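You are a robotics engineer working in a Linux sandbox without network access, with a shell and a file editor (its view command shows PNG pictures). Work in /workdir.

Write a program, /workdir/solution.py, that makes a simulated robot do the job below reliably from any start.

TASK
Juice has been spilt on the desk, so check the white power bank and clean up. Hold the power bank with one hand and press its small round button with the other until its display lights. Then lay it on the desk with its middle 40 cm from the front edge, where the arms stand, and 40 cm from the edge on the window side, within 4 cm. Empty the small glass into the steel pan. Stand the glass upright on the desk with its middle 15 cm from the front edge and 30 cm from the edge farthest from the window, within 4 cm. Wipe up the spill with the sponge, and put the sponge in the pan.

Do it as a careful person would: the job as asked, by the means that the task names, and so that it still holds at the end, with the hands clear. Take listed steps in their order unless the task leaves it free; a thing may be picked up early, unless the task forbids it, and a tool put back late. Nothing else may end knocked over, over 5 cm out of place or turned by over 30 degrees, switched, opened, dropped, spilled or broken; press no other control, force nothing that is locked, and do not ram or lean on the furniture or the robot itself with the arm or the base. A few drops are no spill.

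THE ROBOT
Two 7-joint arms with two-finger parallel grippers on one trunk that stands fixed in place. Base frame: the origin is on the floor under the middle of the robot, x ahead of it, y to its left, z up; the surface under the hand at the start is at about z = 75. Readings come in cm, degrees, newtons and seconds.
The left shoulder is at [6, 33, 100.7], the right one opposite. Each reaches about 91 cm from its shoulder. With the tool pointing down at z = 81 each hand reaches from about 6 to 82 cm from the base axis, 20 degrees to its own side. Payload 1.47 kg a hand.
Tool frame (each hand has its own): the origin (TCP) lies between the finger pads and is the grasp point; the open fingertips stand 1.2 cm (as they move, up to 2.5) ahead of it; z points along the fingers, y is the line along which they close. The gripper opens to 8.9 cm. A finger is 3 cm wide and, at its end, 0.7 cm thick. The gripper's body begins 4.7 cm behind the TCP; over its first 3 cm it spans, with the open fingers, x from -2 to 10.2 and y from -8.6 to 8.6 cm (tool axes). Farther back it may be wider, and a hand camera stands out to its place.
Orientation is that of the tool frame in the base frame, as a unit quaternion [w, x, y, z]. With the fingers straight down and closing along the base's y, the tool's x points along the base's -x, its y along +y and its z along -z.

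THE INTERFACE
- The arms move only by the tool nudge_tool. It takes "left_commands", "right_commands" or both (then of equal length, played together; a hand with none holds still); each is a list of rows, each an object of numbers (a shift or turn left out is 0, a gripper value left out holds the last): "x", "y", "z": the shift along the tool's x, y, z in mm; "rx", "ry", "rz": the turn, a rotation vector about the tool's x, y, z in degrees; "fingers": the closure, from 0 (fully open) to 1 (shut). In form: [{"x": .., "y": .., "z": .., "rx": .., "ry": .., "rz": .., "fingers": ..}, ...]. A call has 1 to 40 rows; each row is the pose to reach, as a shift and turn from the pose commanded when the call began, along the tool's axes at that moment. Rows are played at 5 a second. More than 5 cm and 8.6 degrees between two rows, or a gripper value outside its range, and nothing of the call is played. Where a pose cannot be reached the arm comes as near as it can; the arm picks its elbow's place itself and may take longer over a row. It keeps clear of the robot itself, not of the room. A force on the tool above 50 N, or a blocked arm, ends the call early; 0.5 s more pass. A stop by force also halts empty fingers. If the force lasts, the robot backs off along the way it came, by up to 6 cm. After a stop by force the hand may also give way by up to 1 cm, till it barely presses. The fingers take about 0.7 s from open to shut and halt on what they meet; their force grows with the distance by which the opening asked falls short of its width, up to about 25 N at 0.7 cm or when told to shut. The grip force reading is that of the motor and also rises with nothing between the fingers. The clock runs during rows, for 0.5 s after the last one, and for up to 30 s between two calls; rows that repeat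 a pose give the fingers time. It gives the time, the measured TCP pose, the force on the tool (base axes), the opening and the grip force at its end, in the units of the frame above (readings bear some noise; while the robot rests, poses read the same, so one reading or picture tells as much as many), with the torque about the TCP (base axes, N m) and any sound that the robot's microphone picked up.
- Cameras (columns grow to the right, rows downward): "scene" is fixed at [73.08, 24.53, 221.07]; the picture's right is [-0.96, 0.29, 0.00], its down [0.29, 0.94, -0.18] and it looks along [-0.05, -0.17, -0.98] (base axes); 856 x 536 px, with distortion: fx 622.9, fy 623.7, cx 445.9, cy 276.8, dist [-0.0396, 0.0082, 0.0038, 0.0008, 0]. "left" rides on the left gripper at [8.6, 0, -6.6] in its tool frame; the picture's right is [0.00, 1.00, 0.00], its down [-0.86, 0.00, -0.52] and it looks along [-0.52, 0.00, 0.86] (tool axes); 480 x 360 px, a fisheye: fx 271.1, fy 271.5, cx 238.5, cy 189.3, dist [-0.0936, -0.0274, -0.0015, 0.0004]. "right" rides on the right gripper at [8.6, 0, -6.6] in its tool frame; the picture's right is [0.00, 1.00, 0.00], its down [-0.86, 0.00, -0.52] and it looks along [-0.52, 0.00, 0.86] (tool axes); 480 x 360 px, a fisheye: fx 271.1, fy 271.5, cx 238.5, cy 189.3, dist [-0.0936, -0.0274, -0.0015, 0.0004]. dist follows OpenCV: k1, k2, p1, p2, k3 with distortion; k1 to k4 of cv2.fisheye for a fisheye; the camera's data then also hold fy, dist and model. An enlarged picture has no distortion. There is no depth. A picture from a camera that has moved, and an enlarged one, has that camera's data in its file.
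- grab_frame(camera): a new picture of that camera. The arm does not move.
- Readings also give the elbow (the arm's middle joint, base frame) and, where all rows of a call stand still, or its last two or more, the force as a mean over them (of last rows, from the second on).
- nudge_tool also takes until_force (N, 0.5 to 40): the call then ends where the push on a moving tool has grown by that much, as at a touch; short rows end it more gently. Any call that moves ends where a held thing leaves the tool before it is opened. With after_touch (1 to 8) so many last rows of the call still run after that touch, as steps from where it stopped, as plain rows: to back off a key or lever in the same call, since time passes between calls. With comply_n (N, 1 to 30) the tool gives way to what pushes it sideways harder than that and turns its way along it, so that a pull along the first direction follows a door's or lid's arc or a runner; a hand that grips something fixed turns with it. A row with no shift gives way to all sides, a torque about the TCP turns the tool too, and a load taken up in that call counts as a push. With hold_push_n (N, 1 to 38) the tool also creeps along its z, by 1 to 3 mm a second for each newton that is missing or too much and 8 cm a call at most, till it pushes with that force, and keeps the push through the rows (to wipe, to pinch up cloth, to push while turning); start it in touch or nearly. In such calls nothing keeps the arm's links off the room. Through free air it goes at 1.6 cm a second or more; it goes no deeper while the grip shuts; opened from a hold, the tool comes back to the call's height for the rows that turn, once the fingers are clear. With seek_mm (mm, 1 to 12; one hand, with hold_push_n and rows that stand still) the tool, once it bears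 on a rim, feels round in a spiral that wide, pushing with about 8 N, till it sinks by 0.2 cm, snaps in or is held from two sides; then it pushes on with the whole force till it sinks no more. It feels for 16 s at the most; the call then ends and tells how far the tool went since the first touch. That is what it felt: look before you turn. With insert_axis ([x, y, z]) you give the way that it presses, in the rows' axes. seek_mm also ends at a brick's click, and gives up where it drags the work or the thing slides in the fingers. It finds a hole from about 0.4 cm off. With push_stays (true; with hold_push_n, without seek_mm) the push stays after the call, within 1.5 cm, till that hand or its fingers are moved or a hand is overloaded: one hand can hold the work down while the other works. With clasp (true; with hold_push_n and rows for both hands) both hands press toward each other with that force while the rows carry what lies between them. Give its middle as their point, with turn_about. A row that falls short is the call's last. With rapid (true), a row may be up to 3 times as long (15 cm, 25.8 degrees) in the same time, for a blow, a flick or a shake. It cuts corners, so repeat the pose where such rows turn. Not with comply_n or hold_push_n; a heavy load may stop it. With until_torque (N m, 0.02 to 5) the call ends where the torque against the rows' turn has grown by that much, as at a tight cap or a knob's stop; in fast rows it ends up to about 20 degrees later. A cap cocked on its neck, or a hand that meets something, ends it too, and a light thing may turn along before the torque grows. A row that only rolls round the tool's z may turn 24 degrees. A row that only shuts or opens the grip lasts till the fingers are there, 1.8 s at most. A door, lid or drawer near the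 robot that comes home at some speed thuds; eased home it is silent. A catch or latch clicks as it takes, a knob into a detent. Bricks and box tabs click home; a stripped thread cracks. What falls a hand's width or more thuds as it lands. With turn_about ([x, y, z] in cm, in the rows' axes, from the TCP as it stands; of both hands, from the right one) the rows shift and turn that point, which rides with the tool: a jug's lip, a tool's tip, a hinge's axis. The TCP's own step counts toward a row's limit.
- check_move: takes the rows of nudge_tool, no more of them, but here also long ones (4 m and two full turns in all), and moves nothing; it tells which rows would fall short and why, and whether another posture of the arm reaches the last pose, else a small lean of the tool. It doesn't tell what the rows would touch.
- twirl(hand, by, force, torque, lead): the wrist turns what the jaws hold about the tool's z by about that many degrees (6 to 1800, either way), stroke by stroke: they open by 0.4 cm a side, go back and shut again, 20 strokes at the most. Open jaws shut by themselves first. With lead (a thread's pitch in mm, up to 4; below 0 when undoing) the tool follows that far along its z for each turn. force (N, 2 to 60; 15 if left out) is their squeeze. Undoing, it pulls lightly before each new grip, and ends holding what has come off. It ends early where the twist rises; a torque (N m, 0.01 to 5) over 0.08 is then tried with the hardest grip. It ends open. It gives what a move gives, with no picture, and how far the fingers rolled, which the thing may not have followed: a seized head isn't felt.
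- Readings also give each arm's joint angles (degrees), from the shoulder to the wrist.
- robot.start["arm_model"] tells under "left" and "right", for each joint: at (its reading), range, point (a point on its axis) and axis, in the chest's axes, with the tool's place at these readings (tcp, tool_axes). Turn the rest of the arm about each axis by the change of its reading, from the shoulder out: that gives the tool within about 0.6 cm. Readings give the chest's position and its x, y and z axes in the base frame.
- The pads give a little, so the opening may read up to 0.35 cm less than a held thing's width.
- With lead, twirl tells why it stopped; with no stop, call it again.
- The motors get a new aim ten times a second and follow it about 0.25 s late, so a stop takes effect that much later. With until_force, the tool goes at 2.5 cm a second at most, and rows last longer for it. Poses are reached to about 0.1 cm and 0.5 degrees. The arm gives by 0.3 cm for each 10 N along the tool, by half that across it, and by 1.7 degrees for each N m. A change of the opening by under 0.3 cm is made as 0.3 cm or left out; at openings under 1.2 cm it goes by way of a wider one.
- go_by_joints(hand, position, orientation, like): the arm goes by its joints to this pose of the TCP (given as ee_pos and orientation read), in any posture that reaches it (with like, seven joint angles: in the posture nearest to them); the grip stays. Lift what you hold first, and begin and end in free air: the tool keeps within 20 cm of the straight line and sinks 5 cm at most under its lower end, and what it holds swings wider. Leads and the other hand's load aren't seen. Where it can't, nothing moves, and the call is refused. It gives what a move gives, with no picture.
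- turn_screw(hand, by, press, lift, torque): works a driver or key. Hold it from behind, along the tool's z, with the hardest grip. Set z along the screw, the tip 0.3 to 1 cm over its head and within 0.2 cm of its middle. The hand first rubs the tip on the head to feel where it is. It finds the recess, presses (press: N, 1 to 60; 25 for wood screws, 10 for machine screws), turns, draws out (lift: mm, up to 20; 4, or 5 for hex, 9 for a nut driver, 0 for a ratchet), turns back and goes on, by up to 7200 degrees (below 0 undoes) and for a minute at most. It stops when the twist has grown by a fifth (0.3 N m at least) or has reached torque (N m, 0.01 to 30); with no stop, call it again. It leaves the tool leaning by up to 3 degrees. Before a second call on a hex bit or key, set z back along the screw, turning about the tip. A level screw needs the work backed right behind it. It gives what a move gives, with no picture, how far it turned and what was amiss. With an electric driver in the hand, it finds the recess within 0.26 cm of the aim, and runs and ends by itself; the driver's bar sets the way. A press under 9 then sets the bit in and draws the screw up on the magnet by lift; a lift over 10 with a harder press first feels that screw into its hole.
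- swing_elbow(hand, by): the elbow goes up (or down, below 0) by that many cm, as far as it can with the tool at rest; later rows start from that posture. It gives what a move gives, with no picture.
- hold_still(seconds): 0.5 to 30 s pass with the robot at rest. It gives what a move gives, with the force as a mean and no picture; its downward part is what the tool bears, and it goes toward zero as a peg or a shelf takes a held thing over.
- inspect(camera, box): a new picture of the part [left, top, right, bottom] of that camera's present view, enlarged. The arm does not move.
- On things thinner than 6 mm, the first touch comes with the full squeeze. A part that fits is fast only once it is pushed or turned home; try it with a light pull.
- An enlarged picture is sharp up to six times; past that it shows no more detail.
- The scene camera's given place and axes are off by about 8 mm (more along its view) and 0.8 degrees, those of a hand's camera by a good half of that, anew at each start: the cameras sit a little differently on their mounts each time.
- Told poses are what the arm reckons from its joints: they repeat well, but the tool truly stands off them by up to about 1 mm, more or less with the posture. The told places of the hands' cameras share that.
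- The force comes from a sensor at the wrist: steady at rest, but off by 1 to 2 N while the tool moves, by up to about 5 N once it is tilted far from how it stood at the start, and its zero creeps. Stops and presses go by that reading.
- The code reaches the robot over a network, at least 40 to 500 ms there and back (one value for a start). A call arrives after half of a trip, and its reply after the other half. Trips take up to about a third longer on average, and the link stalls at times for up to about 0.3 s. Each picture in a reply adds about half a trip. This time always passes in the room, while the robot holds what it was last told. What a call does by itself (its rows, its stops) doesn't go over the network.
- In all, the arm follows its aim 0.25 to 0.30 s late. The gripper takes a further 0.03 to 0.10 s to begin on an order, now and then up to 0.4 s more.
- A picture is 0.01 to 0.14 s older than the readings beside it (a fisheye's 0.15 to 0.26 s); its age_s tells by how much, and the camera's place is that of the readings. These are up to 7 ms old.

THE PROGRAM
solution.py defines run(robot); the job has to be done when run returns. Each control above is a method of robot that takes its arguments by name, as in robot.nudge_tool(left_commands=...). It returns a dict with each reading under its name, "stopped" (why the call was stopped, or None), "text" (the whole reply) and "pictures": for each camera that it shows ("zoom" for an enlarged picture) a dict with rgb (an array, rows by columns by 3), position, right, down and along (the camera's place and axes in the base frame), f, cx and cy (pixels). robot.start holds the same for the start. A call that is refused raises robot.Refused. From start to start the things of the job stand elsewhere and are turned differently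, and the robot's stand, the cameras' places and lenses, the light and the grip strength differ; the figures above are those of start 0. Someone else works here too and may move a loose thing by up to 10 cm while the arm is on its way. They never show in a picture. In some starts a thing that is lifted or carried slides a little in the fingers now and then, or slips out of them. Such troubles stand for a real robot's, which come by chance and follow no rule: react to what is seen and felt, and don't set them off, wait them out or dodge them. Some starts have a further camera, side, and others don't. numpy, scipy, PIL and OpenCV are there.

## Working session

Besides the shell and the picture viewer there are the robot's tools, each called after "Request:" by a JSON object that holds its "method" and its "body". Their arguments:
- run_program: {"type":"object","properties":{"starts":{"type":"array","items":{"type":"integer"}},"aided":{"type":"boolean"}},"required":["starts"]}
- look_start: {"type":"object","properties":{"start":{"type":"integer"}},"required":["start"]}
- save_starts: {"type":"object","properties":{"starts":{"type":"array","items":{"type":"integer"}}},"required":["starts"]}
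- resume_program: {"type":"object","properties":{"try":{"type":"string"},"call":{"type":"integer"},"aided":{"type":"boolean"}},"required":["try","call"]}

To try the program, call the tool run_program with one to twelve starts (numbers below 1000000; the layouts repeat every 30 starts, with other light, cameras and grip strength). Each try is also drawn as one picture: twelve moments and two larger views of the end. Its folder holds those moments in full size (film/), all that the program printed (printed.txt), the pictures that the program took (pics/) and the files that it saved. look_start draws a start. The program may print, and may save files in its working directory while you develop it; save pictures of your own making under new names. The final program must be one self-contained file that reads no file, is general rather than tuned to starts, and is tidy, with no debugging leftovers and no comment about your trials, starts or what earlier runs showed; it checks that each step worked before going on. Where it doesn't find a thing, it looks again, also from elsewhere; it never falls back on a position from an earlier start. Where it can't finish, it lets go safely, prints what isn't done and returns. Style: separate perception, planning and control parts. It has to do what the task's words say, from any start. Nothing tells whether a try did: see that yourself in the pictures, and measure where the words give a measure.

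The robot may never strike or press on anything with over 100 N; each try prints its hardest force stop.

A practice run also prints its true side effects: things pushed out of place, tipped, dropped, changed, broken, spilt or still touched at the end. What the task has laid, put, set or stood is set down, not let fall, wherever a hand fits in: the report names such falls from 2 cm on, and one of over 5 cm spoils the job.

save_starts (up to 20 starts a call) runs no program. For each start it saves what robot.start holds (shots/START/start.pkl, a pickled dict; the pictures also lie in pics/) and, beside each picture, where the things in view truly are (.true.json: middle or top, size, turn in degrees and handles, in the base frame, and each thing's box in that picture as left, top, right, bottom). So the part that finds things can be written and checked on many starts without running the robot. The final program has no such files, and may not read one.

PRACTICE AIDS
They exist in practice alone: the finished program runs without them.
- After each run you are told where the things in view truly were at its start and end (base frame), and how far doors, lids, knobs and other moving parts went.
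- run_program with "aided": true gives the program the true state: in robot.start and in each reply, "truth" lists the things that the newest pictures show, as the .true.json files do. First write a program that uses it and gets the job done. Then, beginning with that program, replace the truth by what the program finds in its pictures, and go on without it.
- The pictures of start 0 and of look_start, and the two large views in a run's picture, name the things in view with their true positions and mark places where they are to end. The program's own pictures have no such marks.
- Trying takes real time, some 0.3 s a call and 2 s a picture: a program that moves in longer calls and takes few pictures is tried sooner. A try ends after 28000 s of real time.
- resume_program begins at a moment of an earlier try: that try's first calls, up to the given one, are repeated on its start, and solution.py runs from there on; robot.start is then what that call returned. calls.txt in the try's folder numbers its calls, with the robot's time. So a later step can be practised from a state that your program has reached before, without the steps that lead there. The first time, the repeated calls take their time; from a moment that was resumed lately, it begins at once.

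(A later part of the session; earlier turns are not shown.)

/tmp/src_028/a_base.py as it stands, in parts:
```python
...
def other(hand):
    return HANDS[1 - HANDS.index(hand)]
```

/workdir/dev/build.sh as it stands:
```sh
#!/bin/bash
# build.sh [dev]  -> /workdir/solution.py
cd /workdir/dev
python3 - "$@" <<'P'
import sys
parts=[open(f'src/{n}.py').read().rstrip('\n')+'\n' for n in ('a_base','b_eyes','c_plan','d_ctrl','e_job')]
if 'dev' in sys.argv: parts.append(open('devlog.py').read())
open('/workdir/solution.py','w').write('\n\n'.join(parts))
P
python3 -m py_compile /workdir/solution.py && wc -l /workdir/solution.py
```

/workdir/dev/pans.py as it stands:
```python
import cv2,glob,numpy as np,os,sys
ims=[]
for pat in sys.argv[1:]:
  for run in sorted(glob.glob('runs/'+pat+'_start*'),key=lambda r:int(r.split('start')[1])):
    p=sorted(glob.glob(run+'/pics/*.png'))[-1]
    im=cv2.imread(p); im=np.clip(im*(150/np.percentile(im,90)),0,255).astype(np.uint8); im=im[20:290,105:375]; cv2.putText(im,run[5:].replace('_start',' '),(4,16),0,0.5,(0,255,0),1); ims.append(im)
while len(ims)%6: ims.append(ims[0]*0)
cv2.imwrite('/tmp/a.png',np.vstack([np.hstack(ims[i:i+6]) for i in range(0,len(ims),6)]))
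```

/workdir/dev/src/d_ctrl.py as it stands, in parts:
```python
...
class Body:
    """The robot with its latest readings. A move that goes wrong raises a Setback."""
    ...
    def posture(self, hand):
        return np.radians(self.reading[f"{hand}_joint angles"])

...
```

View /tmp/a.png

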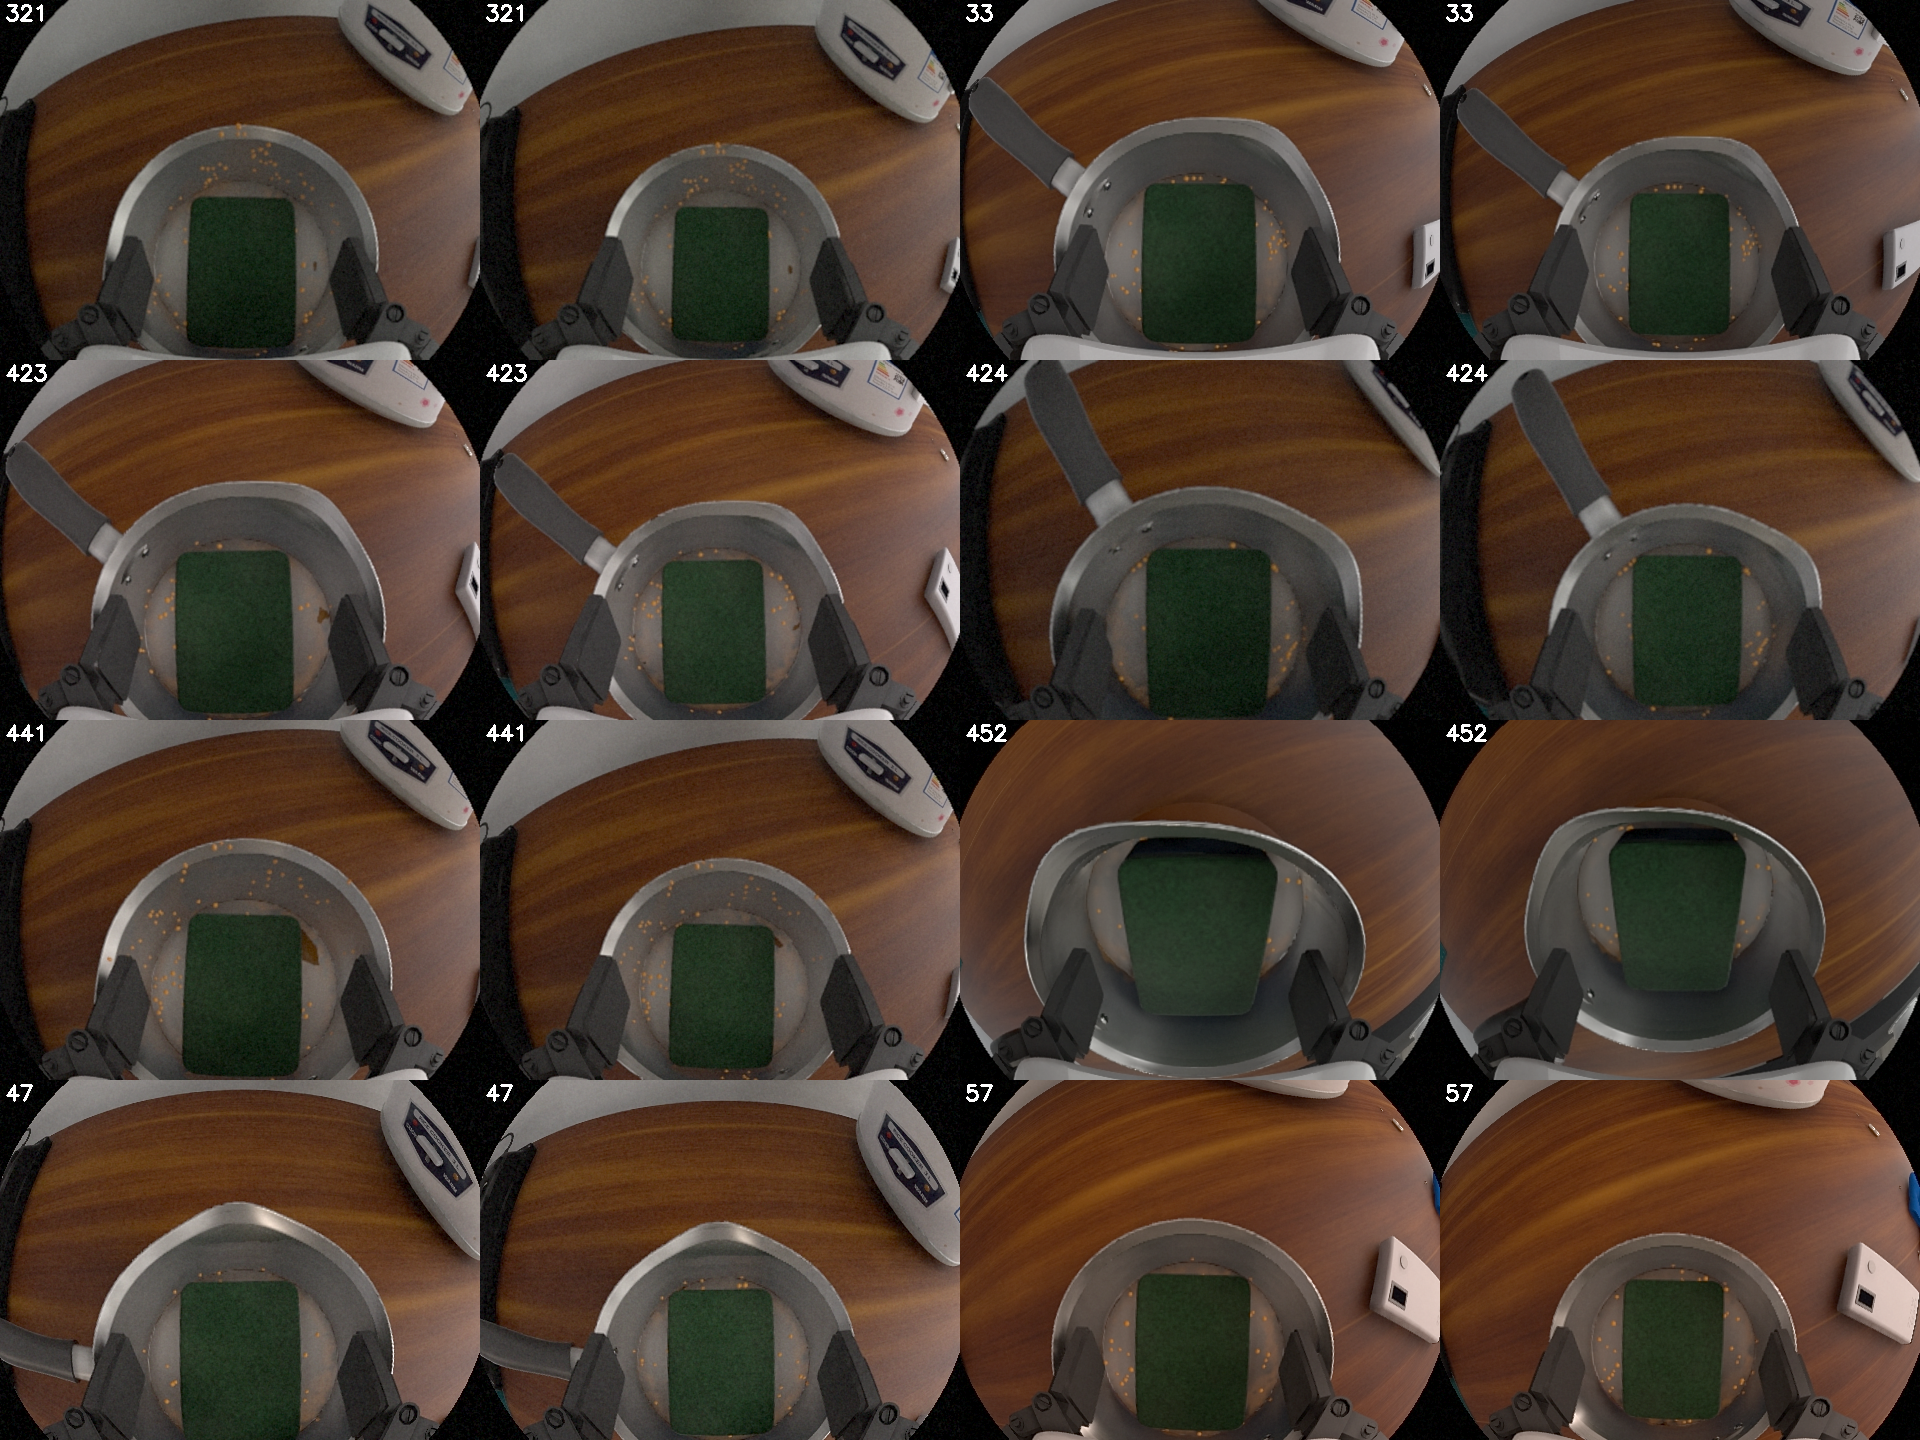

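```bash
cd /workdir/dev; awk 'length>100{print FILENAME": "FNR}' src/*.py; ./build.sh; python3 -m pyflakes ../solution.py 2>&1 | head; cp ../solution.py solution_final_candidate2.py; md5sum ../solution.py; diff solution_final_candidate.py ../solution.py
```

```text
1767 /workdir/solution.py
python3.13: No module named pyflakes
8b19d81cdfdbcce0efeca03857327f12  ../solution.py
777a778,783
>     def sponge_came_along(self, before, after, hand):
>         """Whether as much foam shows about the fingers after a rise of the hand as before."""
>         near = after.covered(self.body.pose(hand)[None, :3, 3], [4.5])
>         areas = [(view.cues["foam"][near] > 0.15).sum() for view in (before, after)]
>         return areas[1] > 0.9 * areas[0] > 0
> 
805c811
< STOW_GAP = 6.6          # just lets the sponge go, while the fingers are inside the pan
---
> STOW_GAPS = (6.7, 7.3, FULL_GAP)        # the first just lets the sponge go, deep in the pan
1191c1197,1198
<         as far as the opened hand fits in. The note is how much deeper it fits while shut."""
---
>         as far as the opened hand fits in. The note has the hand's lowest pose while it is
>         shut, and at each of the STOW_GAPS."""
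1200,1201c1207,1209
<             rise, dipped = (self._least_rise(bottom, gap) for gap in (STOW_GAP, SPONGE_GAP))
<             if rise and dipped:
---
>             rises = [self._least_rise(bottom, gap) for gap in (SPONGE_GAP, *STOW_GAPS)]
>             if all(rises):
>                 lowest = [shifted(bottom, rise * UP) for rise in rises]
1203,1207c1211,1214
<                 keys = [shifted(above, 3.5 * UP - STAND_OFF * heading(side)), above,
<                         shifted(bottom, rise * UP)]
<                 cost = abs(turn) / 90 + abs(pitch) / 12 + short + rise ** 3
<                 options.append(Option(cost, keys, rise - dipped))
<         return Manoeuvre(options, STOW_GAP, ("spill", "pan floor"))
---
>                 keys = [shifted(above, 3.5 * UP - STAND_OFF * heading(side)), above, lowest[1]]
>                 cost = abs(turn) / 90 + abs(pitch) / 12 + short + rises[1] ** 3
>                 options.append(Option(cost, keys, lowest))
>         return Manoeuvre(options, STOW_GAPS[0], ("spill", "pan floor"))
1304c1311,1312
<         """Opens or shuts the fingers, in even steps if there are several rows."""
---
>         """Opens or shuts the fingers, in up to so many even steps that they can follow."""
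>         rows = max(1, min(rows, int(abs(gap - self.gap(hand)) / 0.35)))
1527c1535
<     def let_go(self, hand, gap=FULL_GAP):
---
>     def let_go(self, hand):
1529c1537
<         self.body.set_gap(hand, gap, rows=8)
---
>         self.body.set_gap(hand, FULL_GAP, rows=8)
1679a1688
>         dipped, *lowest = route.note
1681,1683c1690,1691
<         self.body.feel(hand, shifted(inside, -route.note * UP), 2.5, 0.25)
<         depth = inside[2, 3] - self.body.pose(hand)[2, 3]
<         if depth < -1.0:
---
>         self.body.feel(hand, dipped, 2.5, 0.25)
>         if self.body.pose(hand)[2, 3] > inside[2, 3] + 1.0:
1686,1689c1694,1709
<         self.body.rise(hand, max(0.0, depth), step=0.3)
<         self.body.set_gap(hand, STOW_GAP, rows=10)
<         self.body.rise(hand, 1.6, step=0.3)
<         self.let_go(hand, STOW_GAP + 1.2)
---
>         self.shed_sponge(hand, lowest)
>         self.let_go(hand)
> 
>     def shed_sponge(self, hand, lowest):
>         """Opens as soon as the pan leaves room, and sees that the foam has not caught on
>         the fingertips before the hand goes higher."""
>         for _ in range(3):
>             for gap, pose in zip(STOW_GAPS, lowest):
>                 self.body.rise(hand, max(0.0, pose[2, 3] - self.body.pose(hand)[2, 3]), step=0.3)
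>                 self.body.set_gap(hand, gap, rows=8)
>             before = self.view(hand)
>             self.body.rise(hand, 2.0, step=0.5)
>             if not self.eyes.sponge_came_along(before, self.view(hand), hand):
>                 return
>             self.body.rise(hand, -2.0, step=0.5)
>         raise Setback("the sponge clings to the fingers")
```

Request:
{"method": "run_program", "body": {"starts": [460,461,462,463,464,465,466,467,468,469]}}

```text
start 460: the program ran to its end; ended at 299 s after 143 calls; force stops 0; side effects: none; picture: runs/033_start460/film.png
truly, at the start (base frame, cm): power bank middle [48.0, -39.2, 76.2], turned -127.0 degrees; repair desk top [77.2, 0.0, 75.0], turned -90.0 degrees; small glass middle [52.5, 14.0, 78.6], turned 1.0 degrees; milk pan middle [77.4, 11.0, 79.9], turned -92.0 degrees; sponge middle [47.0, 5.2, 76.6]; spare pan top [78.0, 18.5, 75.5], turned -92.0 degrees
truly, at the end (base frame, cm): power bank middle [74.2, -20.3, 76.2], turned -135.0 degrees; power bank button middle [79.2, -17.3, 77.5], slid to -0.0 (shut 0.0, open 0.1); repair desk top [77.2, 0.0, 75.0], turned -90.0 degrees; small glass middle [49.8, 29.5, 78.6], turned 3.0 degrees; milk pan middle [77.4, 11.0, 79.9], turned -92.0 degrees; sponge middle [78.0, 18.6, 77.1]; spare pan top [78.0, 18.5, 75.5], turned -92.0 degrees
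truly, parts that move: power bank button slides from 0 (shut) to 1 (open) mm: -0 at the start, -0 to 0.3 on the way, -0 at the end; lid latch turns from 0 (shut) to 60 (open) degrees: -0 at the start, -0 to -0 on the way, -0 at the end; cook lever slides from 0 (shut) to 12 (open) mm: -0 at the start, -0 to -0 on the way, -0 at the end; rice cooker lid turns from 0 (shut) to 93 (open) degrees: -0 at the start, -0 to -0 on the way, -0 at the end; pen button slides from 0 (shut) to 5 (open) mm: -0 at the start, -0 to -0 on the way, -0 at the end
Setback: go_by_joints was refused: it found no way there; nothing moved.
The job is done.

start 461: the program ran to its end; ended at 305 s after 146 calls; force stops 0; side effects: none; picture: runs/033_start461/film.png
truly, at the start (base frame, cm): power bank middle [42.7, -31.7, 76.2], turned 68.0 degrees; power bank button middle [39.3, -36.4, 77.5], slid to -0.0 (shut 0.0, open 0.1); repair desk top [77.2, 0.0, 75.0], turned -90.0 degrees; small glass middle [43.7, 21.1, 78.6], turned -69.0 degrees; milk pan middle [64.7, 6.6, 79.9], turned 91.0 degrees; sponge middle [45.5, 6.8, 76.6]; spare pan top [64.5, -0.9, 75.5], turned 91.0 degrees
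truly, at the end (base frame, cm): power bank middle [74.3, -20.4, 76.2], turned -135.0 degrees; power bank button middle [79.3, -17.5, 77.5], slid to -0.0 (shut 0.0, open 0.1); repair desk top [77.2, 0.0, 75.0], turned -90.0 degrees; small glass middle [49.8, 29.9, 78.6], turned -54.0 degrees; milk pan middle [64.7, 6.6, 79.9], turned 91.0 degrees; sponge middle [64.5, -0.8, 77.1]; spare pan top [64.5, -0.9, 75.5], turned 91.0 degrees
truly, parts that move: power bank button slides from 0 (shut) to 1 (open) mm: -0 at the start, -0 to 0.5 on the way, -0 at the end; lid latch turns from 0 (shut) to 60 (open) degrees: -0 at the start, -0 to -0 on the way, -0 at the end; cook lever slides from 0 (shut) to 12 (open) mm: -0 at the start, -0 to -0 on the way, -0 at the end; rice cooker lid turns from 0 (shut) to 93 (open) degrees: -0 at the start, -0 to -0 on the way, -0 at the end; pen button slides from 0 (shut) to 5 (open) mm: -0 at the start, -0 to -0 on the way, -0 at the end
The job is done.

start 462: the program ran to its end; ended at 280 s after 141 calls; force stops 0; side effects: none; picture: runs/033_start462/film.png
truly, at the start (base frame, cm): power bank middle [55.9, -31.9, 76.2], turned -105.0 degrees; power bank button middle [58.7, -26.8, 77.5], slid to -0.0 (shut 0.0, open 0.1); repair desk top [72.2, -15.0, 75.0], turned -90.0 degrees; small glass middle [60.3, 35.1, 78.6], turned -48.0 degrees; milk pan middle [87.7, -10.3, 79.9], turned -5.0 degrees; sponge middle [56.0, 11.1, 76.6]; spare pan top [80.3, -9.3, 75.5], turned -5.0 degrees
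truly, at the end (base frame, cm): power bank middle [69.6, -35.2, 76.2], turned -135.0 degrees; power bank button middle [74.6, -32.1, 77.5], slid to -0.0 (shut 0.0, open 0.1); repair desk top [72.2, -15.0, 75.0], turned -90.0 degrees; small glass middle [44.6, 14.8, 78.6], turned -63.0 degrees; milk pan middle [87.7, -10.3, 79.9], turned -5.0 degrees; sponge middle [80.5, -9.2, 77.1]; spare pan top [80.3, -9.3, 75.5], turned -5.0 degrees
truly, parts that move: power bank button slides from 0 (shut) to 1 (open) mm: -0 at the start, -0 to 0.4 on the way, -0 at the end; lid latch turns from 0 (shut) to 60 (open) degrees: -0 at the start, -0 to -0 on the way, -0 at the end; cook lever slides from 0 (shut) to 12 (open) mm: -0 at the start, -0 to -0 on the way, -0 at the end; rice cooker lid turns from 0 (shut) to 93 (open) degrees: -0 at the start, -0 to -0 on the way, -0 at the end; pen button slides from 0 (shut) to 5 (open) mm: -0 at the start, -0 to -0 on the way, -0 at the end
The job is done.

start 463: the program ran to its end; ended at 284 s after 148 calls; force stops 0; side effects: none; picture: runs/033_start463/film.png
truly, at the start (base frame, cm): power bank middle [58.7, -20.6, 76.2], turned -176.0 degrees; repair desk top [72.2, 0.0, 75.0], turned -90.0 degrees; small glass middle [51.0, 41.5, 78.6], turned 118.0 degrees; milk pan middle [65.4, 7.8, 79.9], turned -51.0 degrees; sponge middle [35.0, 18.3, 76.6]; spare pan top [60.9, 13.8, 75.5], turned -51.0 degrees
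truly, at the end (base frame, cm): power bank middle [69.4, -20.4, 76.2], turned -150.0 degrees; power bank button middle [75.0, -18.8, 77.5], slid to -0.0 (shut 0.0, open 0.1); small glass middle [44.6, 29.8, 78.6], turned 103.0 degrees; milk pan middle [65.4, 7.8, 79.9], turned -51.0 degrees; sponge middle [60.9, 13.8, 77.1]; spare pan top [60.9, 13.8, 75.5], turned -51.0 degrees
truly, parts that move: power bank button slides from 0 (shut) to 1 (open) mm: -0 at the start, -0 to 0.8 on the way, -0 at the end; lid latch turns from 0 (shut) to 60 (open) degrees: -0 at the start, -0 to -0 on the way, -0 at the end; cook lever slides from 0 (shut) to 12 (open) mm: -0 at the start, -0 to -0 on the way, -0 at the end; rice cooker lid turns from 0 (shut) to 93 (open) degrees: -0 at the start, -0 to -0 on the way, -0 at the end; pen button slides from 0 (shut) to 5 (open) mm: -0 at the start, -0 to -0 on the way, -0 at the end
Setback: the right hand was stopped: stopped in row 8 (right hand): the held thing left the tool; the commanded pose is now the measured one.
The job is done.

start 464: the program ran to its end; ended at 272 s after 145 calls; force stops 0; side effects: none; picture: runs/033_start464/film.png
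truly, at the start (base frame, cm): power bank middle [41.6, -46.7, 76.2], turned -168.0 degrees; repair desk top [72.2, 0.0, 75.0], turned -90.0 degrees; small glass middle [68.9, 18.6, 78.6], turned -75.0 degrees; milk pan middle [84.2, 2.8, 79.9], turned 2.0 degrees; sponge middle [35.2, 17.6, 76.6]; spare pan top [76.7, 2.9, 75.5], turned 2.0 degrees
truly, at the end (base frame, cm): power bank middle [69.3, -20.6, 76.2], turned -119.0 degrees; power bank button middle [73.3, -16.3, 77.5], slid to -0.0 (shut 0.0, open 0.1); repair desk top [72.2, 0.0, 75.0], turned -90.0 degrees; small glass middle [44.5, 29.7, 78.6], turned -150.0 degrees; milk pan middle [84.2, 2.8, 79.9], turned 2.0 degrees; sponge middle [76.6, 3.0, 77.1]; spare pan top [76.7, 2.9, 75.5], turned 2.0 degrees
truly, parts that move: power bank button slides from 0 (shut) to 1 (open) mm: -0 at the start, -0 to 0.5 on the way, -0 at the end; lid latch turns from 0 (shut) to 60 (open) degrees: -0 at the start, -0 to -0 on the way, -0 at the end; cook lever slides from 0 (shut) to 12 (open) mm: -0 at the start, -0 to -0 on the way, -0 at the end; rice cooker lid turns from 0 (shut) to 93 (open) degrees: -0 at the start, -0 to -0 on the way, -0 at the end; pen button slides from 0 (shut) to 5 (open) mm: -0 at the start, -0 to -0 on the way, -0 at the end
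The job is done.

start 465: the program ran to its end; ended at 321 s after 147 calls; force stops 0; side effects: none; picture: runs/033_start465/film.png
truly, at the start (base frame, cm): power bank middle [34.3, -38.3, 76.2], turned 65.0 degrees; power bank button middle [30.7, -42.8, 77.5], slid to -0.0 (shut 0.0, open 0.1); repair desk top [72.2, 0.0, 75.0], turned -90.0 degrees; small glass middle [51.8, 40.5, 78.6], turned 147.0 degrees; milk pan middle [81.9, 12.7, 79.9], turned 105.0 degrees; sponge middle [33.3, 18.4, 76.6]; spare pan top [83.5, 5.4, 75.5], turned 105.0 degrees
truly, at the end (base frame, cm): power bank middle [69.2, -19.4, 76.2], turned -105.0 degrees; power bank button middle [72.0, -14.2, 77.5], slid to -0.0 (shut 0.0, open 0.1); repair desk top [72.2, 0.0, 75.0], turned -90.0 degrees; small glass middle [44.8, 29.9, 78.6], turned 132.0 degrees; milk pan middle [81.9, 12.7, 79.9], turned 105.0 degrees; sponge middle [83.8, 5.3, 77.1]; spare pan top [83.5, 5.4, 75.5], turned 105.0 degrees
truly, parts that move: power bank button slides from 0 (shut) to 1 (open) mm: -0 at the start, -0 to 0.6 on the way, -0 at the end; lid latch turns from 0 (shut) to 60 (open) degrees: -0 at the start, -0 to -0 on the way, -0 at the end; cook lever slides from 0 (shut) to 12 (open) mm: -0 at the start, -0 to -0 on the way, -0 at the end; rice cooker lid turns from 0 (shut) to 93 (open) degrees: -0 at the start, -0 to -0 on the way, -0 at the end; pen button slides from 0 (shut) to 5 (open) mm: -0 at the start, -0 to -0 on the way, -0 at the end
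The job is done.

start 466: the program ran to its end; ended at 296 s after 153 calls; force stops 0; side effects: none; picture: runs/033_start466/film.png
truly, at the start (base frame, cm): power bank middle [71.6, -4.0, 76.2], turned -5.0 degrees; power bank button middle [66.2, -2.1, 77.5], slid to -0.0 (shut 0.0, open 0.1); repair desk top [77.2, 5.0, 75.0], turned -90.0 degrees; small glass middle [51.7, 46.6, 78.6], turned 16.0 degrees; milk pan middle [86.7, 18.9, 79.9], turned 39.0 degrees; sponge middle [52.1, 17.2, 76.6]; spare pan top [80.7, 14.5, 75.5], turned 39.0 degrees
truly, at the end (base frame, cm): power bank middle [74.4, -15.5, 76.2], turned -119.0 degrees; power bank button middle [78.4, -11.2, 77.5], slid to -0.0 (shut 0.0, open 0.1); repair desk top [77.2, 5.0, 75.0], turned -90.0 degrees; small glass middle [49.7, 35.2, 78.6], turned 16.0 degrees; milk pan middle [86.7, 18.9, 79.9], turned 39.0 degrees; sponge middle [80.6, 14.4, 77.1]; spare pan top [80.7, 14.5, 75.5], turned 39.0 degrees
truly, parts that move: power bank button slides from 0 (shut) to 1 (open) mm: -0 at the start, -0 to 0.3 on the way, -0 at the end; lid latch turns from 0 (shut) to 60 (open) degrees: -0 at the start, -0 to -0 on the way, -0 at the end; cook lever slides from 0 (shut) to 12 (open) mm: -0 at the start, -0 to -0 on the way, -0 at the end; rice cooker lid turns from 0 (shut) to 93 (open) degrees: -0 at the start, -0 to -0 on the way, -0 at the end; pen button slides from 0 (shut) to 5 (open) mm: -0 at the start, -0 to -0 on the way, -0 at the end
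The job is done.

start 467: the program ran to its end; ended at 299 s after 142 calls; force stops 0; side effects: none; picture: runs/033_start467/film.png
truly, at the start (base frame, cm): power bank middle [40.4, -29.9, 76.2], turned -34.0 degrees; repair desk top [72.2, -5.0, 75.0], turned -90.0 degrees; small glass middle [35.4, 38.0, 78.6], turned -9.0 degrees; milk pan middle [86.1, 8.9, 79.9], turned 93.0 degrees; sponge middle [59.0, -8.0, 76.6]; spare pan top [86.1, 1.4, 75.5], turned 93.0 degrees
truly, at the end (base frame, cm): power bank middle [69.3, -25.5, 76.2], turned -120.0 degrees; power bank button middle [73.3, -21.3, 77.5], slid to -0.0 (shut 0.0, open 0.1); repair desk top [72.2, -5.0, 75.0], turned -90.0 degrees; small glass middle [45.0, 24.8, 78.6], turned -53.0 degrees; milk pan middle [86.1, 8.9, 79.9], turned 93.0 degrees; sponge middle [86.0, 1.8, 77.1]; spare pan top [86.1, 1.4, 75.5], turned 93.0 degrees
truly, parts that move: power bank button slides from 0 (shut) to 1 (open) mm: -0 at the start, -0 to 0.3 on the way, -0 at the end; lid latch turns from 0 (shut) to 60 (open) degrees: -0 at the start, -0 to -0 on the way, -0 at the end; rice cooker lid turns from 0 (shut) to 93 (open) degrees: -0 at the start, -0 to -0 on the way, -0 at the end; cook lever slides from 0 (shut) to 12 (open) mm: -0 at the start, -0 to -0 on the way, -0 at the end; pen button slides from 0 (shut) to 5 (open) mm: -0 at the start, -0 to -0 on the way, -0 at the end
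The job is done.

start 468: the program ran to its end; ended at 321 s after 138 calls; force stops 0; side effects: none; picture: runs/033_start468/film.png
truly, at the start (base frame, cm): power bank middle [39.2, -28.7, 76.2], turned -5.0 degrees; power bank button middle [33.7, -26.8, 77.5], slid to -0.0 (shut 0.0, open 0.1); repair desk top [67.2, -10.0, 75.0], turned -90.0 degrees; small glass middle [48.5, 18.7, 78.6], turned 91.0 degrees; milk pan middle [86.6, 0.8, 79.9], turned -29.0 degrees; sponge middle [56.2, -8.9, 76.6]; spare pan top [80.2, 4.8, 75.5], turned -29.0 degrees
truly, at the end (base frame, cm): power bank middle [64.4, -30.2, 76.2], turned -150.0 degrees; power bank button middle [70.0, -28.6, 77.5], slid to -0.0 (shut 0.0, open 0.1); repair desk top [67.2, -10.0, 75.0], turned -90.0 degrees; small glass middle [39.8, 20.1, 78.6], turned 91.0 degrees; milk pan middle [86.6, 0.8, 79.9], turned -29.0 degrees; sponge middle [80.2, 4.9, 77.1]; spare pan top [80.2, 4.8, 75.5], turned -29.0 degrees
truly, parts that move: power bank button slides from 0 (shut) to 1 (open) mm: -0 at the start, -0 to 0.1 on the way, -0 at the end; lid latch turns from 0 (shut) to 60 (open) degrees: -0 at the start, -0 to -0 on the way, -0 at the end; rice cooker lid turns from 0 (shut) to 93 (open) degrees: -0 at the start, -0 to -0 on the way, -0 at the end; cook lever slides from 0 (shut) to 12 (open) mm: -0 at the start, -0 to -0 on the way, -0 at the end
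The job is done.

start 469: the program ran to its end; ended at 290 s after 135 calls; force stops 0; side effects: none; picture: runs/033_start469/film.png
truly, at the start (base frame, cm): power bank middle [48.9, -37.5, 76.2], turned -67.0 degrees; power bank button middle [48.0, -31.7, 77.5], slid to -0.0 (shut 0.0, open 0.1); repair desk top [72.2, 0.0, 75.0], turned -90.0 degrees; small glass middle [44.1, 44.1, 78.6], turned 42.0 degrees; milk pan middle [76.6, 10.8, 79.9], turned -72.0 degrees; sponge middle [56.1, 3.9, 76.6]; spare pan top [74.6, 18.0, 75.5], turned -72.0 degrees
truly, at the end (base frame, cm): power bank middle [69.5, -20.7, 76.2], turned -121.0 degrees; power bank button middle [73.6, -16.6, 77.5], slid to -0.0 (shut 0.0, open 0.1); repair desk top [72.2, 0.0, 75.0], turned -90.0 degrees; small glass middle [44.5, 29.2, 78.6], turned 19.0 degrees; milk pan middle [76.6, 10.8, 79.9], turned -72.0 degrees; sponge middle [74.8, 17.8, 77.1]; spare pan top [74.6, 18.0, 75.5], turned -72.0 degrees
truly, parts that move: power bank button slides from 0 (shut) to 1 (open) mm: -0 at the start, -0 to 0.6 on the way, -0 at the end; lid latch turns from 0 (shut) to 60 (open) degrees: -0 at the start, -0 to -0 on the way, -0 at the end; cook lever slides from 0 (shut) to 12 (open) mm: -0 at the start, -0 to -0 on the way, -0 at the end; rice cooker lid turns from 0 (shut) to 93 (open) degrees: -0 at the start, -0 to -0 on the way, -0 at the end; pen button slides from 0 (shut) to 5 (open) mm: -0 at the start, -0 to -0 on the way, -0 at the end
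The job is done.
```

```bash
cd /workdir; cat dev/proof.py; python3 dev/proof.py 033; cp /tmp/a.png /tmp/disp.png; python3 dev/pans.py 033; cp /tmp/a.png /tmp/pans.png
```

```text
import sys,glob,os,cv2,numpy as np,json
def proof(run):
    calls=[l.split() for l in open(run+'/calls.txt') if l[0].isdigit()]
    pics=sorted(p for p in glob.glob(run+'/pics/*.png') if not os.path.basename(p).startswith('000'))
    grabs=[i for i,c in enumerate(calls) if c[3]=='grab_frame']
    assert len(grabs)==len(pics),(len(grabs),len(pics))
    holds=[i for i,c in enumerate(calls) if c[3]=='hold_still']
    after=[k for k,g in enumerate(grabs) if g-2 in holds]
    return pics,after
rows=[]
for run in sorted(glob.glob('runs/'+sys.argv[1]+'_start*'),key=lambda r:int(r.split('start')[1])):
    pics,after=proof(run)
    k=after[-1] if after else 0
    ims=[]
    for p in (pics[k-1],pics[k]):
        im=cv2.imread(p); im=np.clip(im*(140/np.percentile(im,90)),0,255).astype(np.uint8)
        ims.append(cv2.resize(im[100:340,120:360],(240,240)))
    im=np.hstack(ims); cv2.putText(im,run.split('start')[1]+' x%d'%len(after),(4,16),0,0.55,(0,255,0),2); rows.append(im)
while len(rows)%3: rows.append(rows[0]*0)
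cv2.imwrite('/tmp/a.png',np.vstack([np.hstack(rows[i:i+3]) for i in range(0,len(rows),3)]))
rows=[]
for run in sorted(glob.glob('runs/'+sys.argv[1]+'_start*'),key=lambda r:int(r.split('start')[1])):
    pics,after=proof(run)
    ims=[]
    for p in (sorted(glob.glob(run+'/film/*.png'))[0],sorted(glob.glob(run+'/film/*.png'))[-1]):
        im=cv2.imread(p); h,w=im.shape[:2]; im=im[int(h*.1):int(h*.85),int(w*.27):int(w*.8)]
        im=(255*(im/255.)**0.7).astype(np.uint8); ims.append(cv2.resize(im,(330,292),interpolation=cv2.INTER_AREA))
    im=np.hstack(ims); cv2.putText(im,run.split('start')[1],(4,16),0,0.55,(0,255,0),2); rows.append(im)
while len(rows)%6: rows.append(rows[0]*0)
for j,n in enumerate('bc'):
    if len(rows)>6*j: cv2.imwrite(f'/tmp/{n}.png',np.vstack([np.hstack(rows[i:i+2]) for i in range(6*j,6*j+6,2)]))
```

View /tmp/disp.png

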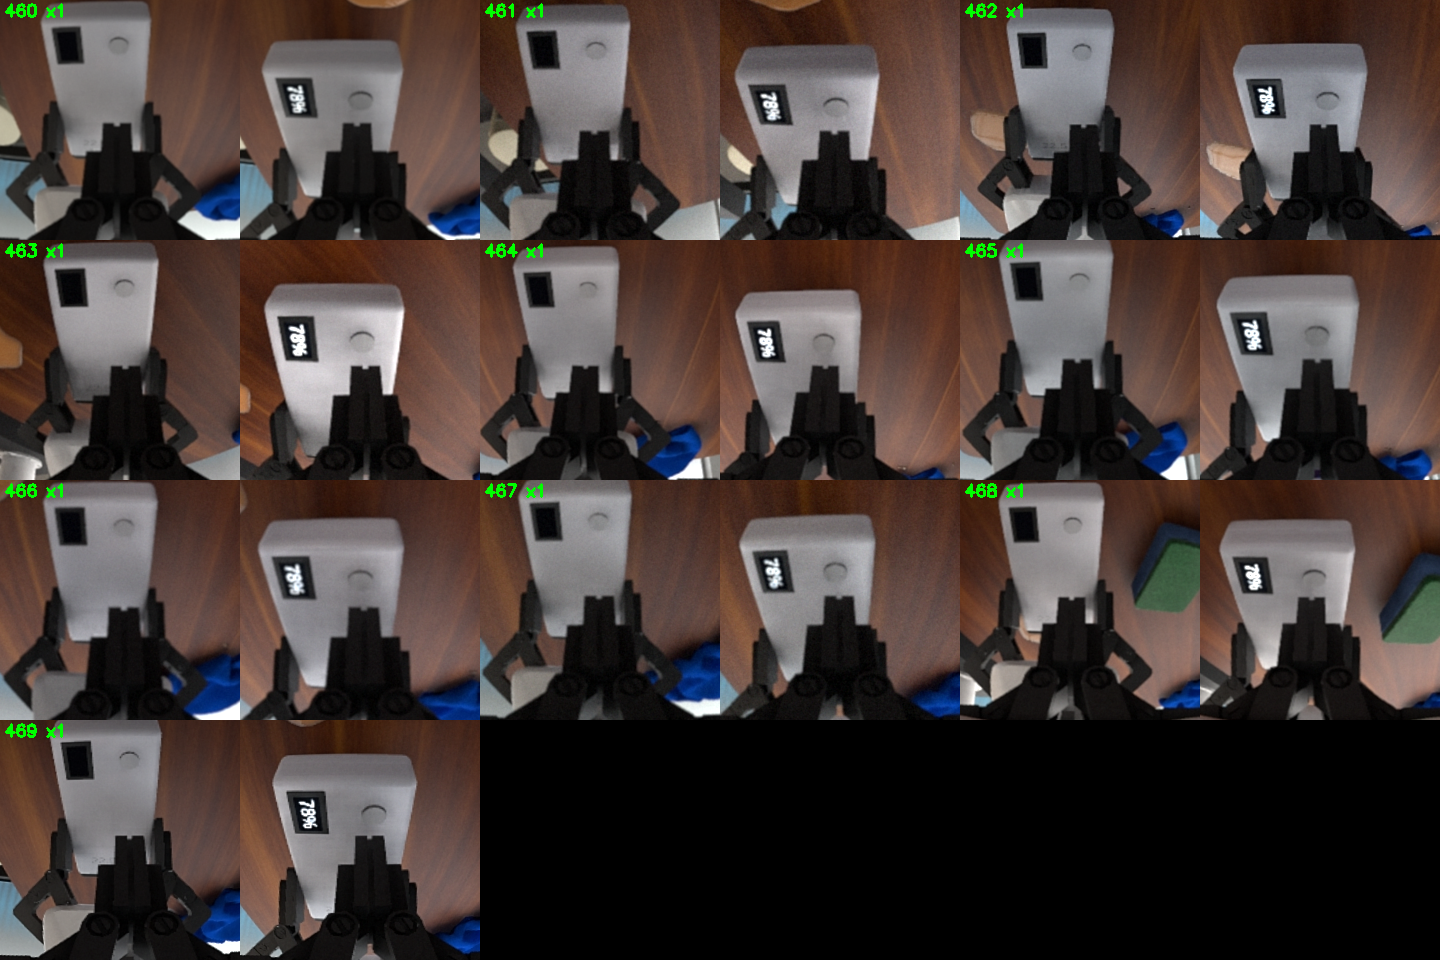

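View /tmp/pans.png

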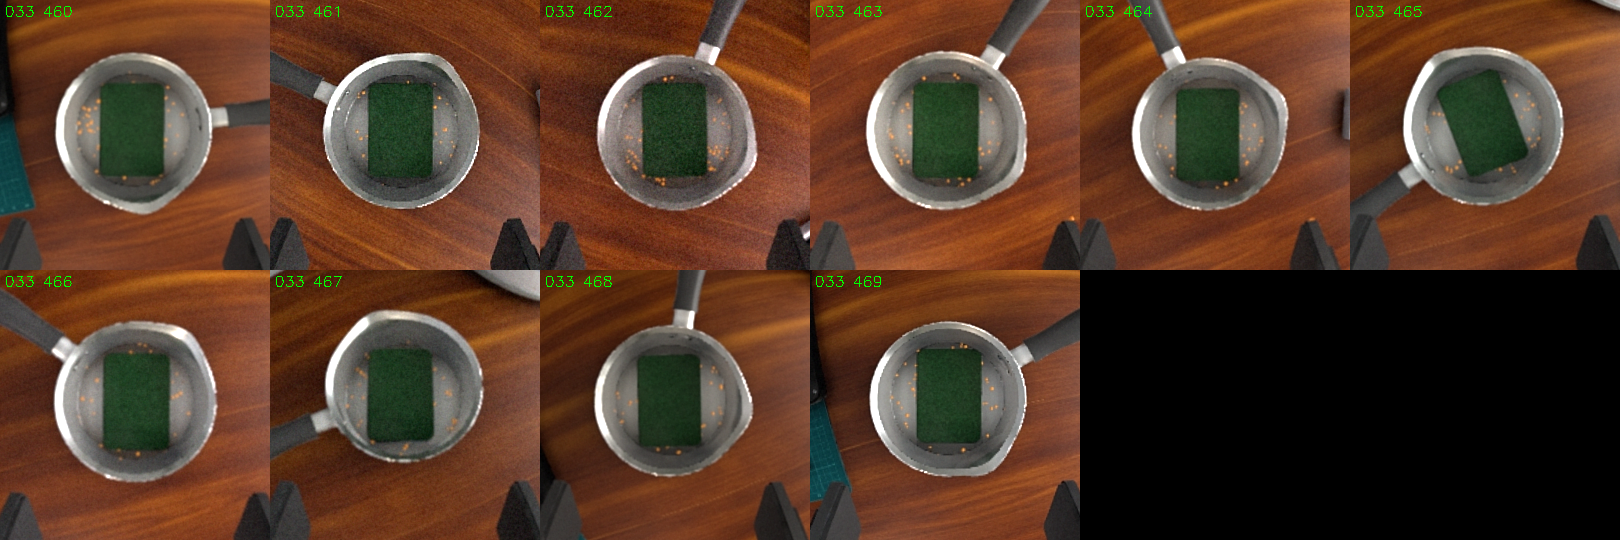

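View /tmp/b.png

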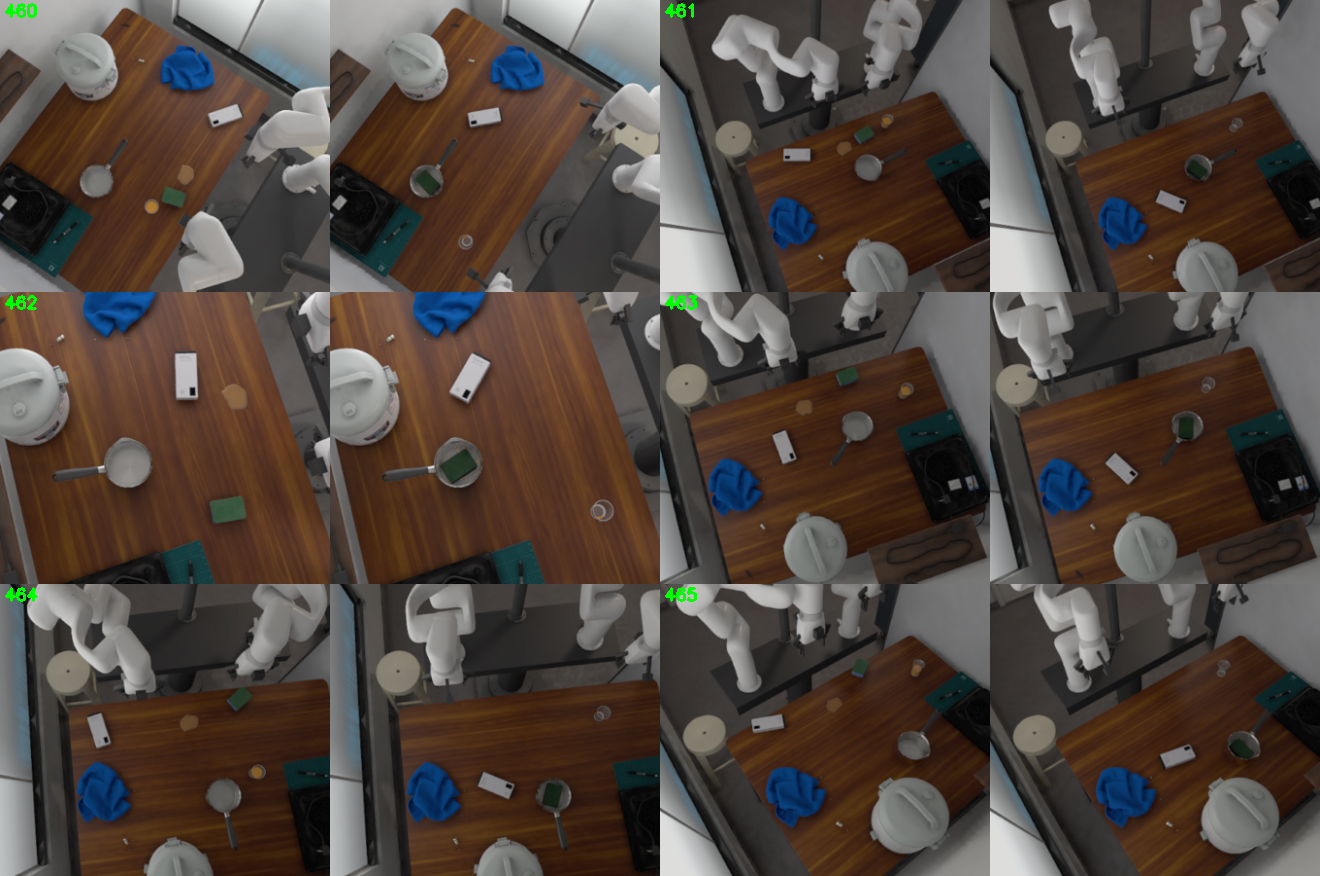

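View /tmp/c.png

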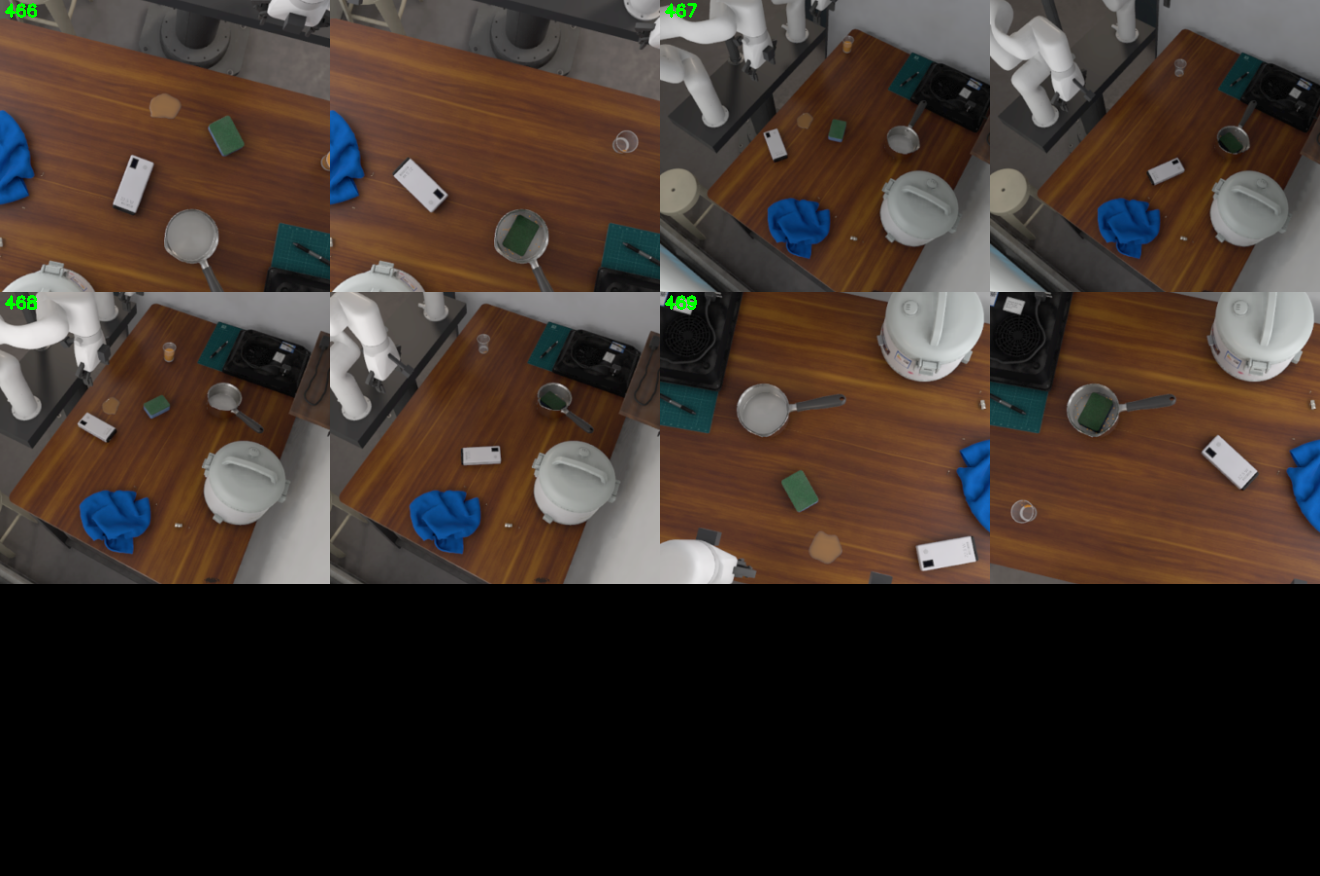

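```bash
cd /workdir; cat runs/033_start460/calls.txt | awk '{printf "%s:%s:%s ", $1,$2,substr($4,1,5)}'; echo; grep -i refus runs/033_start460/calls.txt
```

```text
1:0.2:grab_ 2:0.7:grab_ 3:3.4:go_by 4:5.8:go_by 5:6.1:grab_ 6:8.0:go_by 7:10.5:go_by 8:12.9:go_by 9:13.2:grab_ 10:15.1:go_by 11:21.0:go_by 12:21.4:grab_ 13:24.2:go_by 14:24.6:grab_ 15:25.9:nudge 16:28.5:nudge 17:28.8:grab_ 18:30.2:nudge 19:33.4:nudge 20:36.1:nudge 21:38.0:nudge 22:38.4:check 23:41.3:nudge 24:42.3:nudge 25:44.2:nudge 26:46.7:go_by 27:49.2:go_by 28:49.5:grab_ 29:51.8:nudge 30:57.4:nudge 31:59.7:hold_ 32:61.4:nudge 33:61.7:grab_ 34:63.2:nudge 35:65.7:go_by 36:68.0:go_by 37:69.9:nudge 38:70.3:check 39:73.4:nudge 40:75.0:nudge 41:82.0:nudge 42:84.2:nudge 43:87.0:nudge 44:89.2:go_by 45:91.3:go_by 46:91.7:grab_ 47:94.1:go_by 48:96.7:go_by 49:96.9:grab_ 50:99.4:go_by 51:99.8:grab_ 52:103.0:go_by 53:105.4:go_by 54:105.8:grab_ 55:108.2:go_by 56:108.5:grab_ 57:111.3:go_by 58:113.5:go_by 59:114.9:go_by 60:115.2:grab_ 61:116.5:nudge 62:119.2:nudge 63:119.6:grab_ 64:120.9:nudge 65:124.0:nudge 66:126.8:nudge 67:128.8:nudge 68:129.3:check 69:132.2:nudge 70:133.7:nudge 71:134.0:grab_ 72:136.4:nudge 73:145.2:nudge 74:148.1:hold_ 75:153.7:nudge 76:154.1:check 77:157.0:nudge 78:159.2:nudge 79:166.2:nudge 80:169.2:nudge 81:171.8:nudge 82:174.4:go_by 83:176.8:go_by 84:177.1:grab_ 85:179.7:go_by 86:180.0:grab_ 87:182.6:go_by 88:184.9:go_by 89:185.2:grab_ 90:187.7:go_by 91:190.0:go_by 92:190.3:grab_ 93:194.9:go_by 94:195.2:grab_ 95:196.4:nudge 96:199.1:nudge 97:199.4:grab_ 98:200.7:nudge 99:203.6:nudge 100:206.7:nudge 101:208.7:nudge 102:209.5:check 103:211.8:nudge 104:216.6:nudge 105:218.2:nudge 106:219.5:nudge 107:220.6:nudge 108:226.8:nudge 109:233.0:nudge 110:237.5:nudge 111:239.0:nudge 112:239.5:check 113:242.4:nudge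 114:244.3:nudge 115:244.6:grab_ 116:245.5:check 117:248.3:nudge 118:251.0:nudge 119:251.3:grab_ 120:253.1:nudge 121:261.5:nudge 122:266.3:hold_ 123:268.6:nudge 124:270.3:nudge 125:272.5:nudge 126:274.5:nudge 127:274.9:grab_ 128:276.7:nudge 129:277.0:grab_ 130:278.4:nudge 131:281.1:nudge 132:282.8:go_by 133:283.1:grab_ 134:285.7:go_by 135:288.1:go_by 136:288.4:grab_ 137:291.0:go_by 138:293.2:go_by 139:293.5:grab_ 140:295.9:go_by 141:296.3:grab_ 142:299.0:go_by 
```

```bash
cd /workdir; cat > dev/glasses.py <<'P'
import sys,glob,os,cv2,numpy as np
ims=[]
for run in sorted(glob.glob('runs/'+sys.argv[1]+'_start*'),key=lambda r:int(r.split('start')[1])):
    pics=sorted(p for p in glob.glob(run+'/pics/*.png') if not os.path.basename(p).startswith('000'))
    im=cv2.imread(pics[-2]); im=np.clip(im*(140/np.percentile(im,90)),0,255).astype(np.uint8)
    im=cv2.resize(im[85:215,175:305],(325,325),interpolation=cv2.INTER_CUBIC); cv2.putText(im,run.split('start')[1],(4,16),0,0.55,(0,255,0),2); ims.append(im)
while len(ims)%5: ims.append(ims[0]*0)
cv2.imwrite('/tmp/a.png',np.vstack([np.hstack(ims[i:i+5]) for i in range(0,len(ims),5)]))
P
python3 dev/glasses.py 033; cd dev; cat >> devlog.py <<'P'
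_go0=Body.go
def _go(self,hand,posture,target=None):
    try: return _go0(self,hand,posture,target)
    except Setback as e:
        if 'refused' in str(e): print('REFUSED',hand,np.degrees(self.posture(hand)).round(1).tolist(),np.degrees(posture).round(1).tolist(),'other',np.degrees(self.posture(other(hand))).round(1).tolist())
        raise
Body.go=_go
P
./build.sh dev
```

```text
1816 /workdir/solution.py
```

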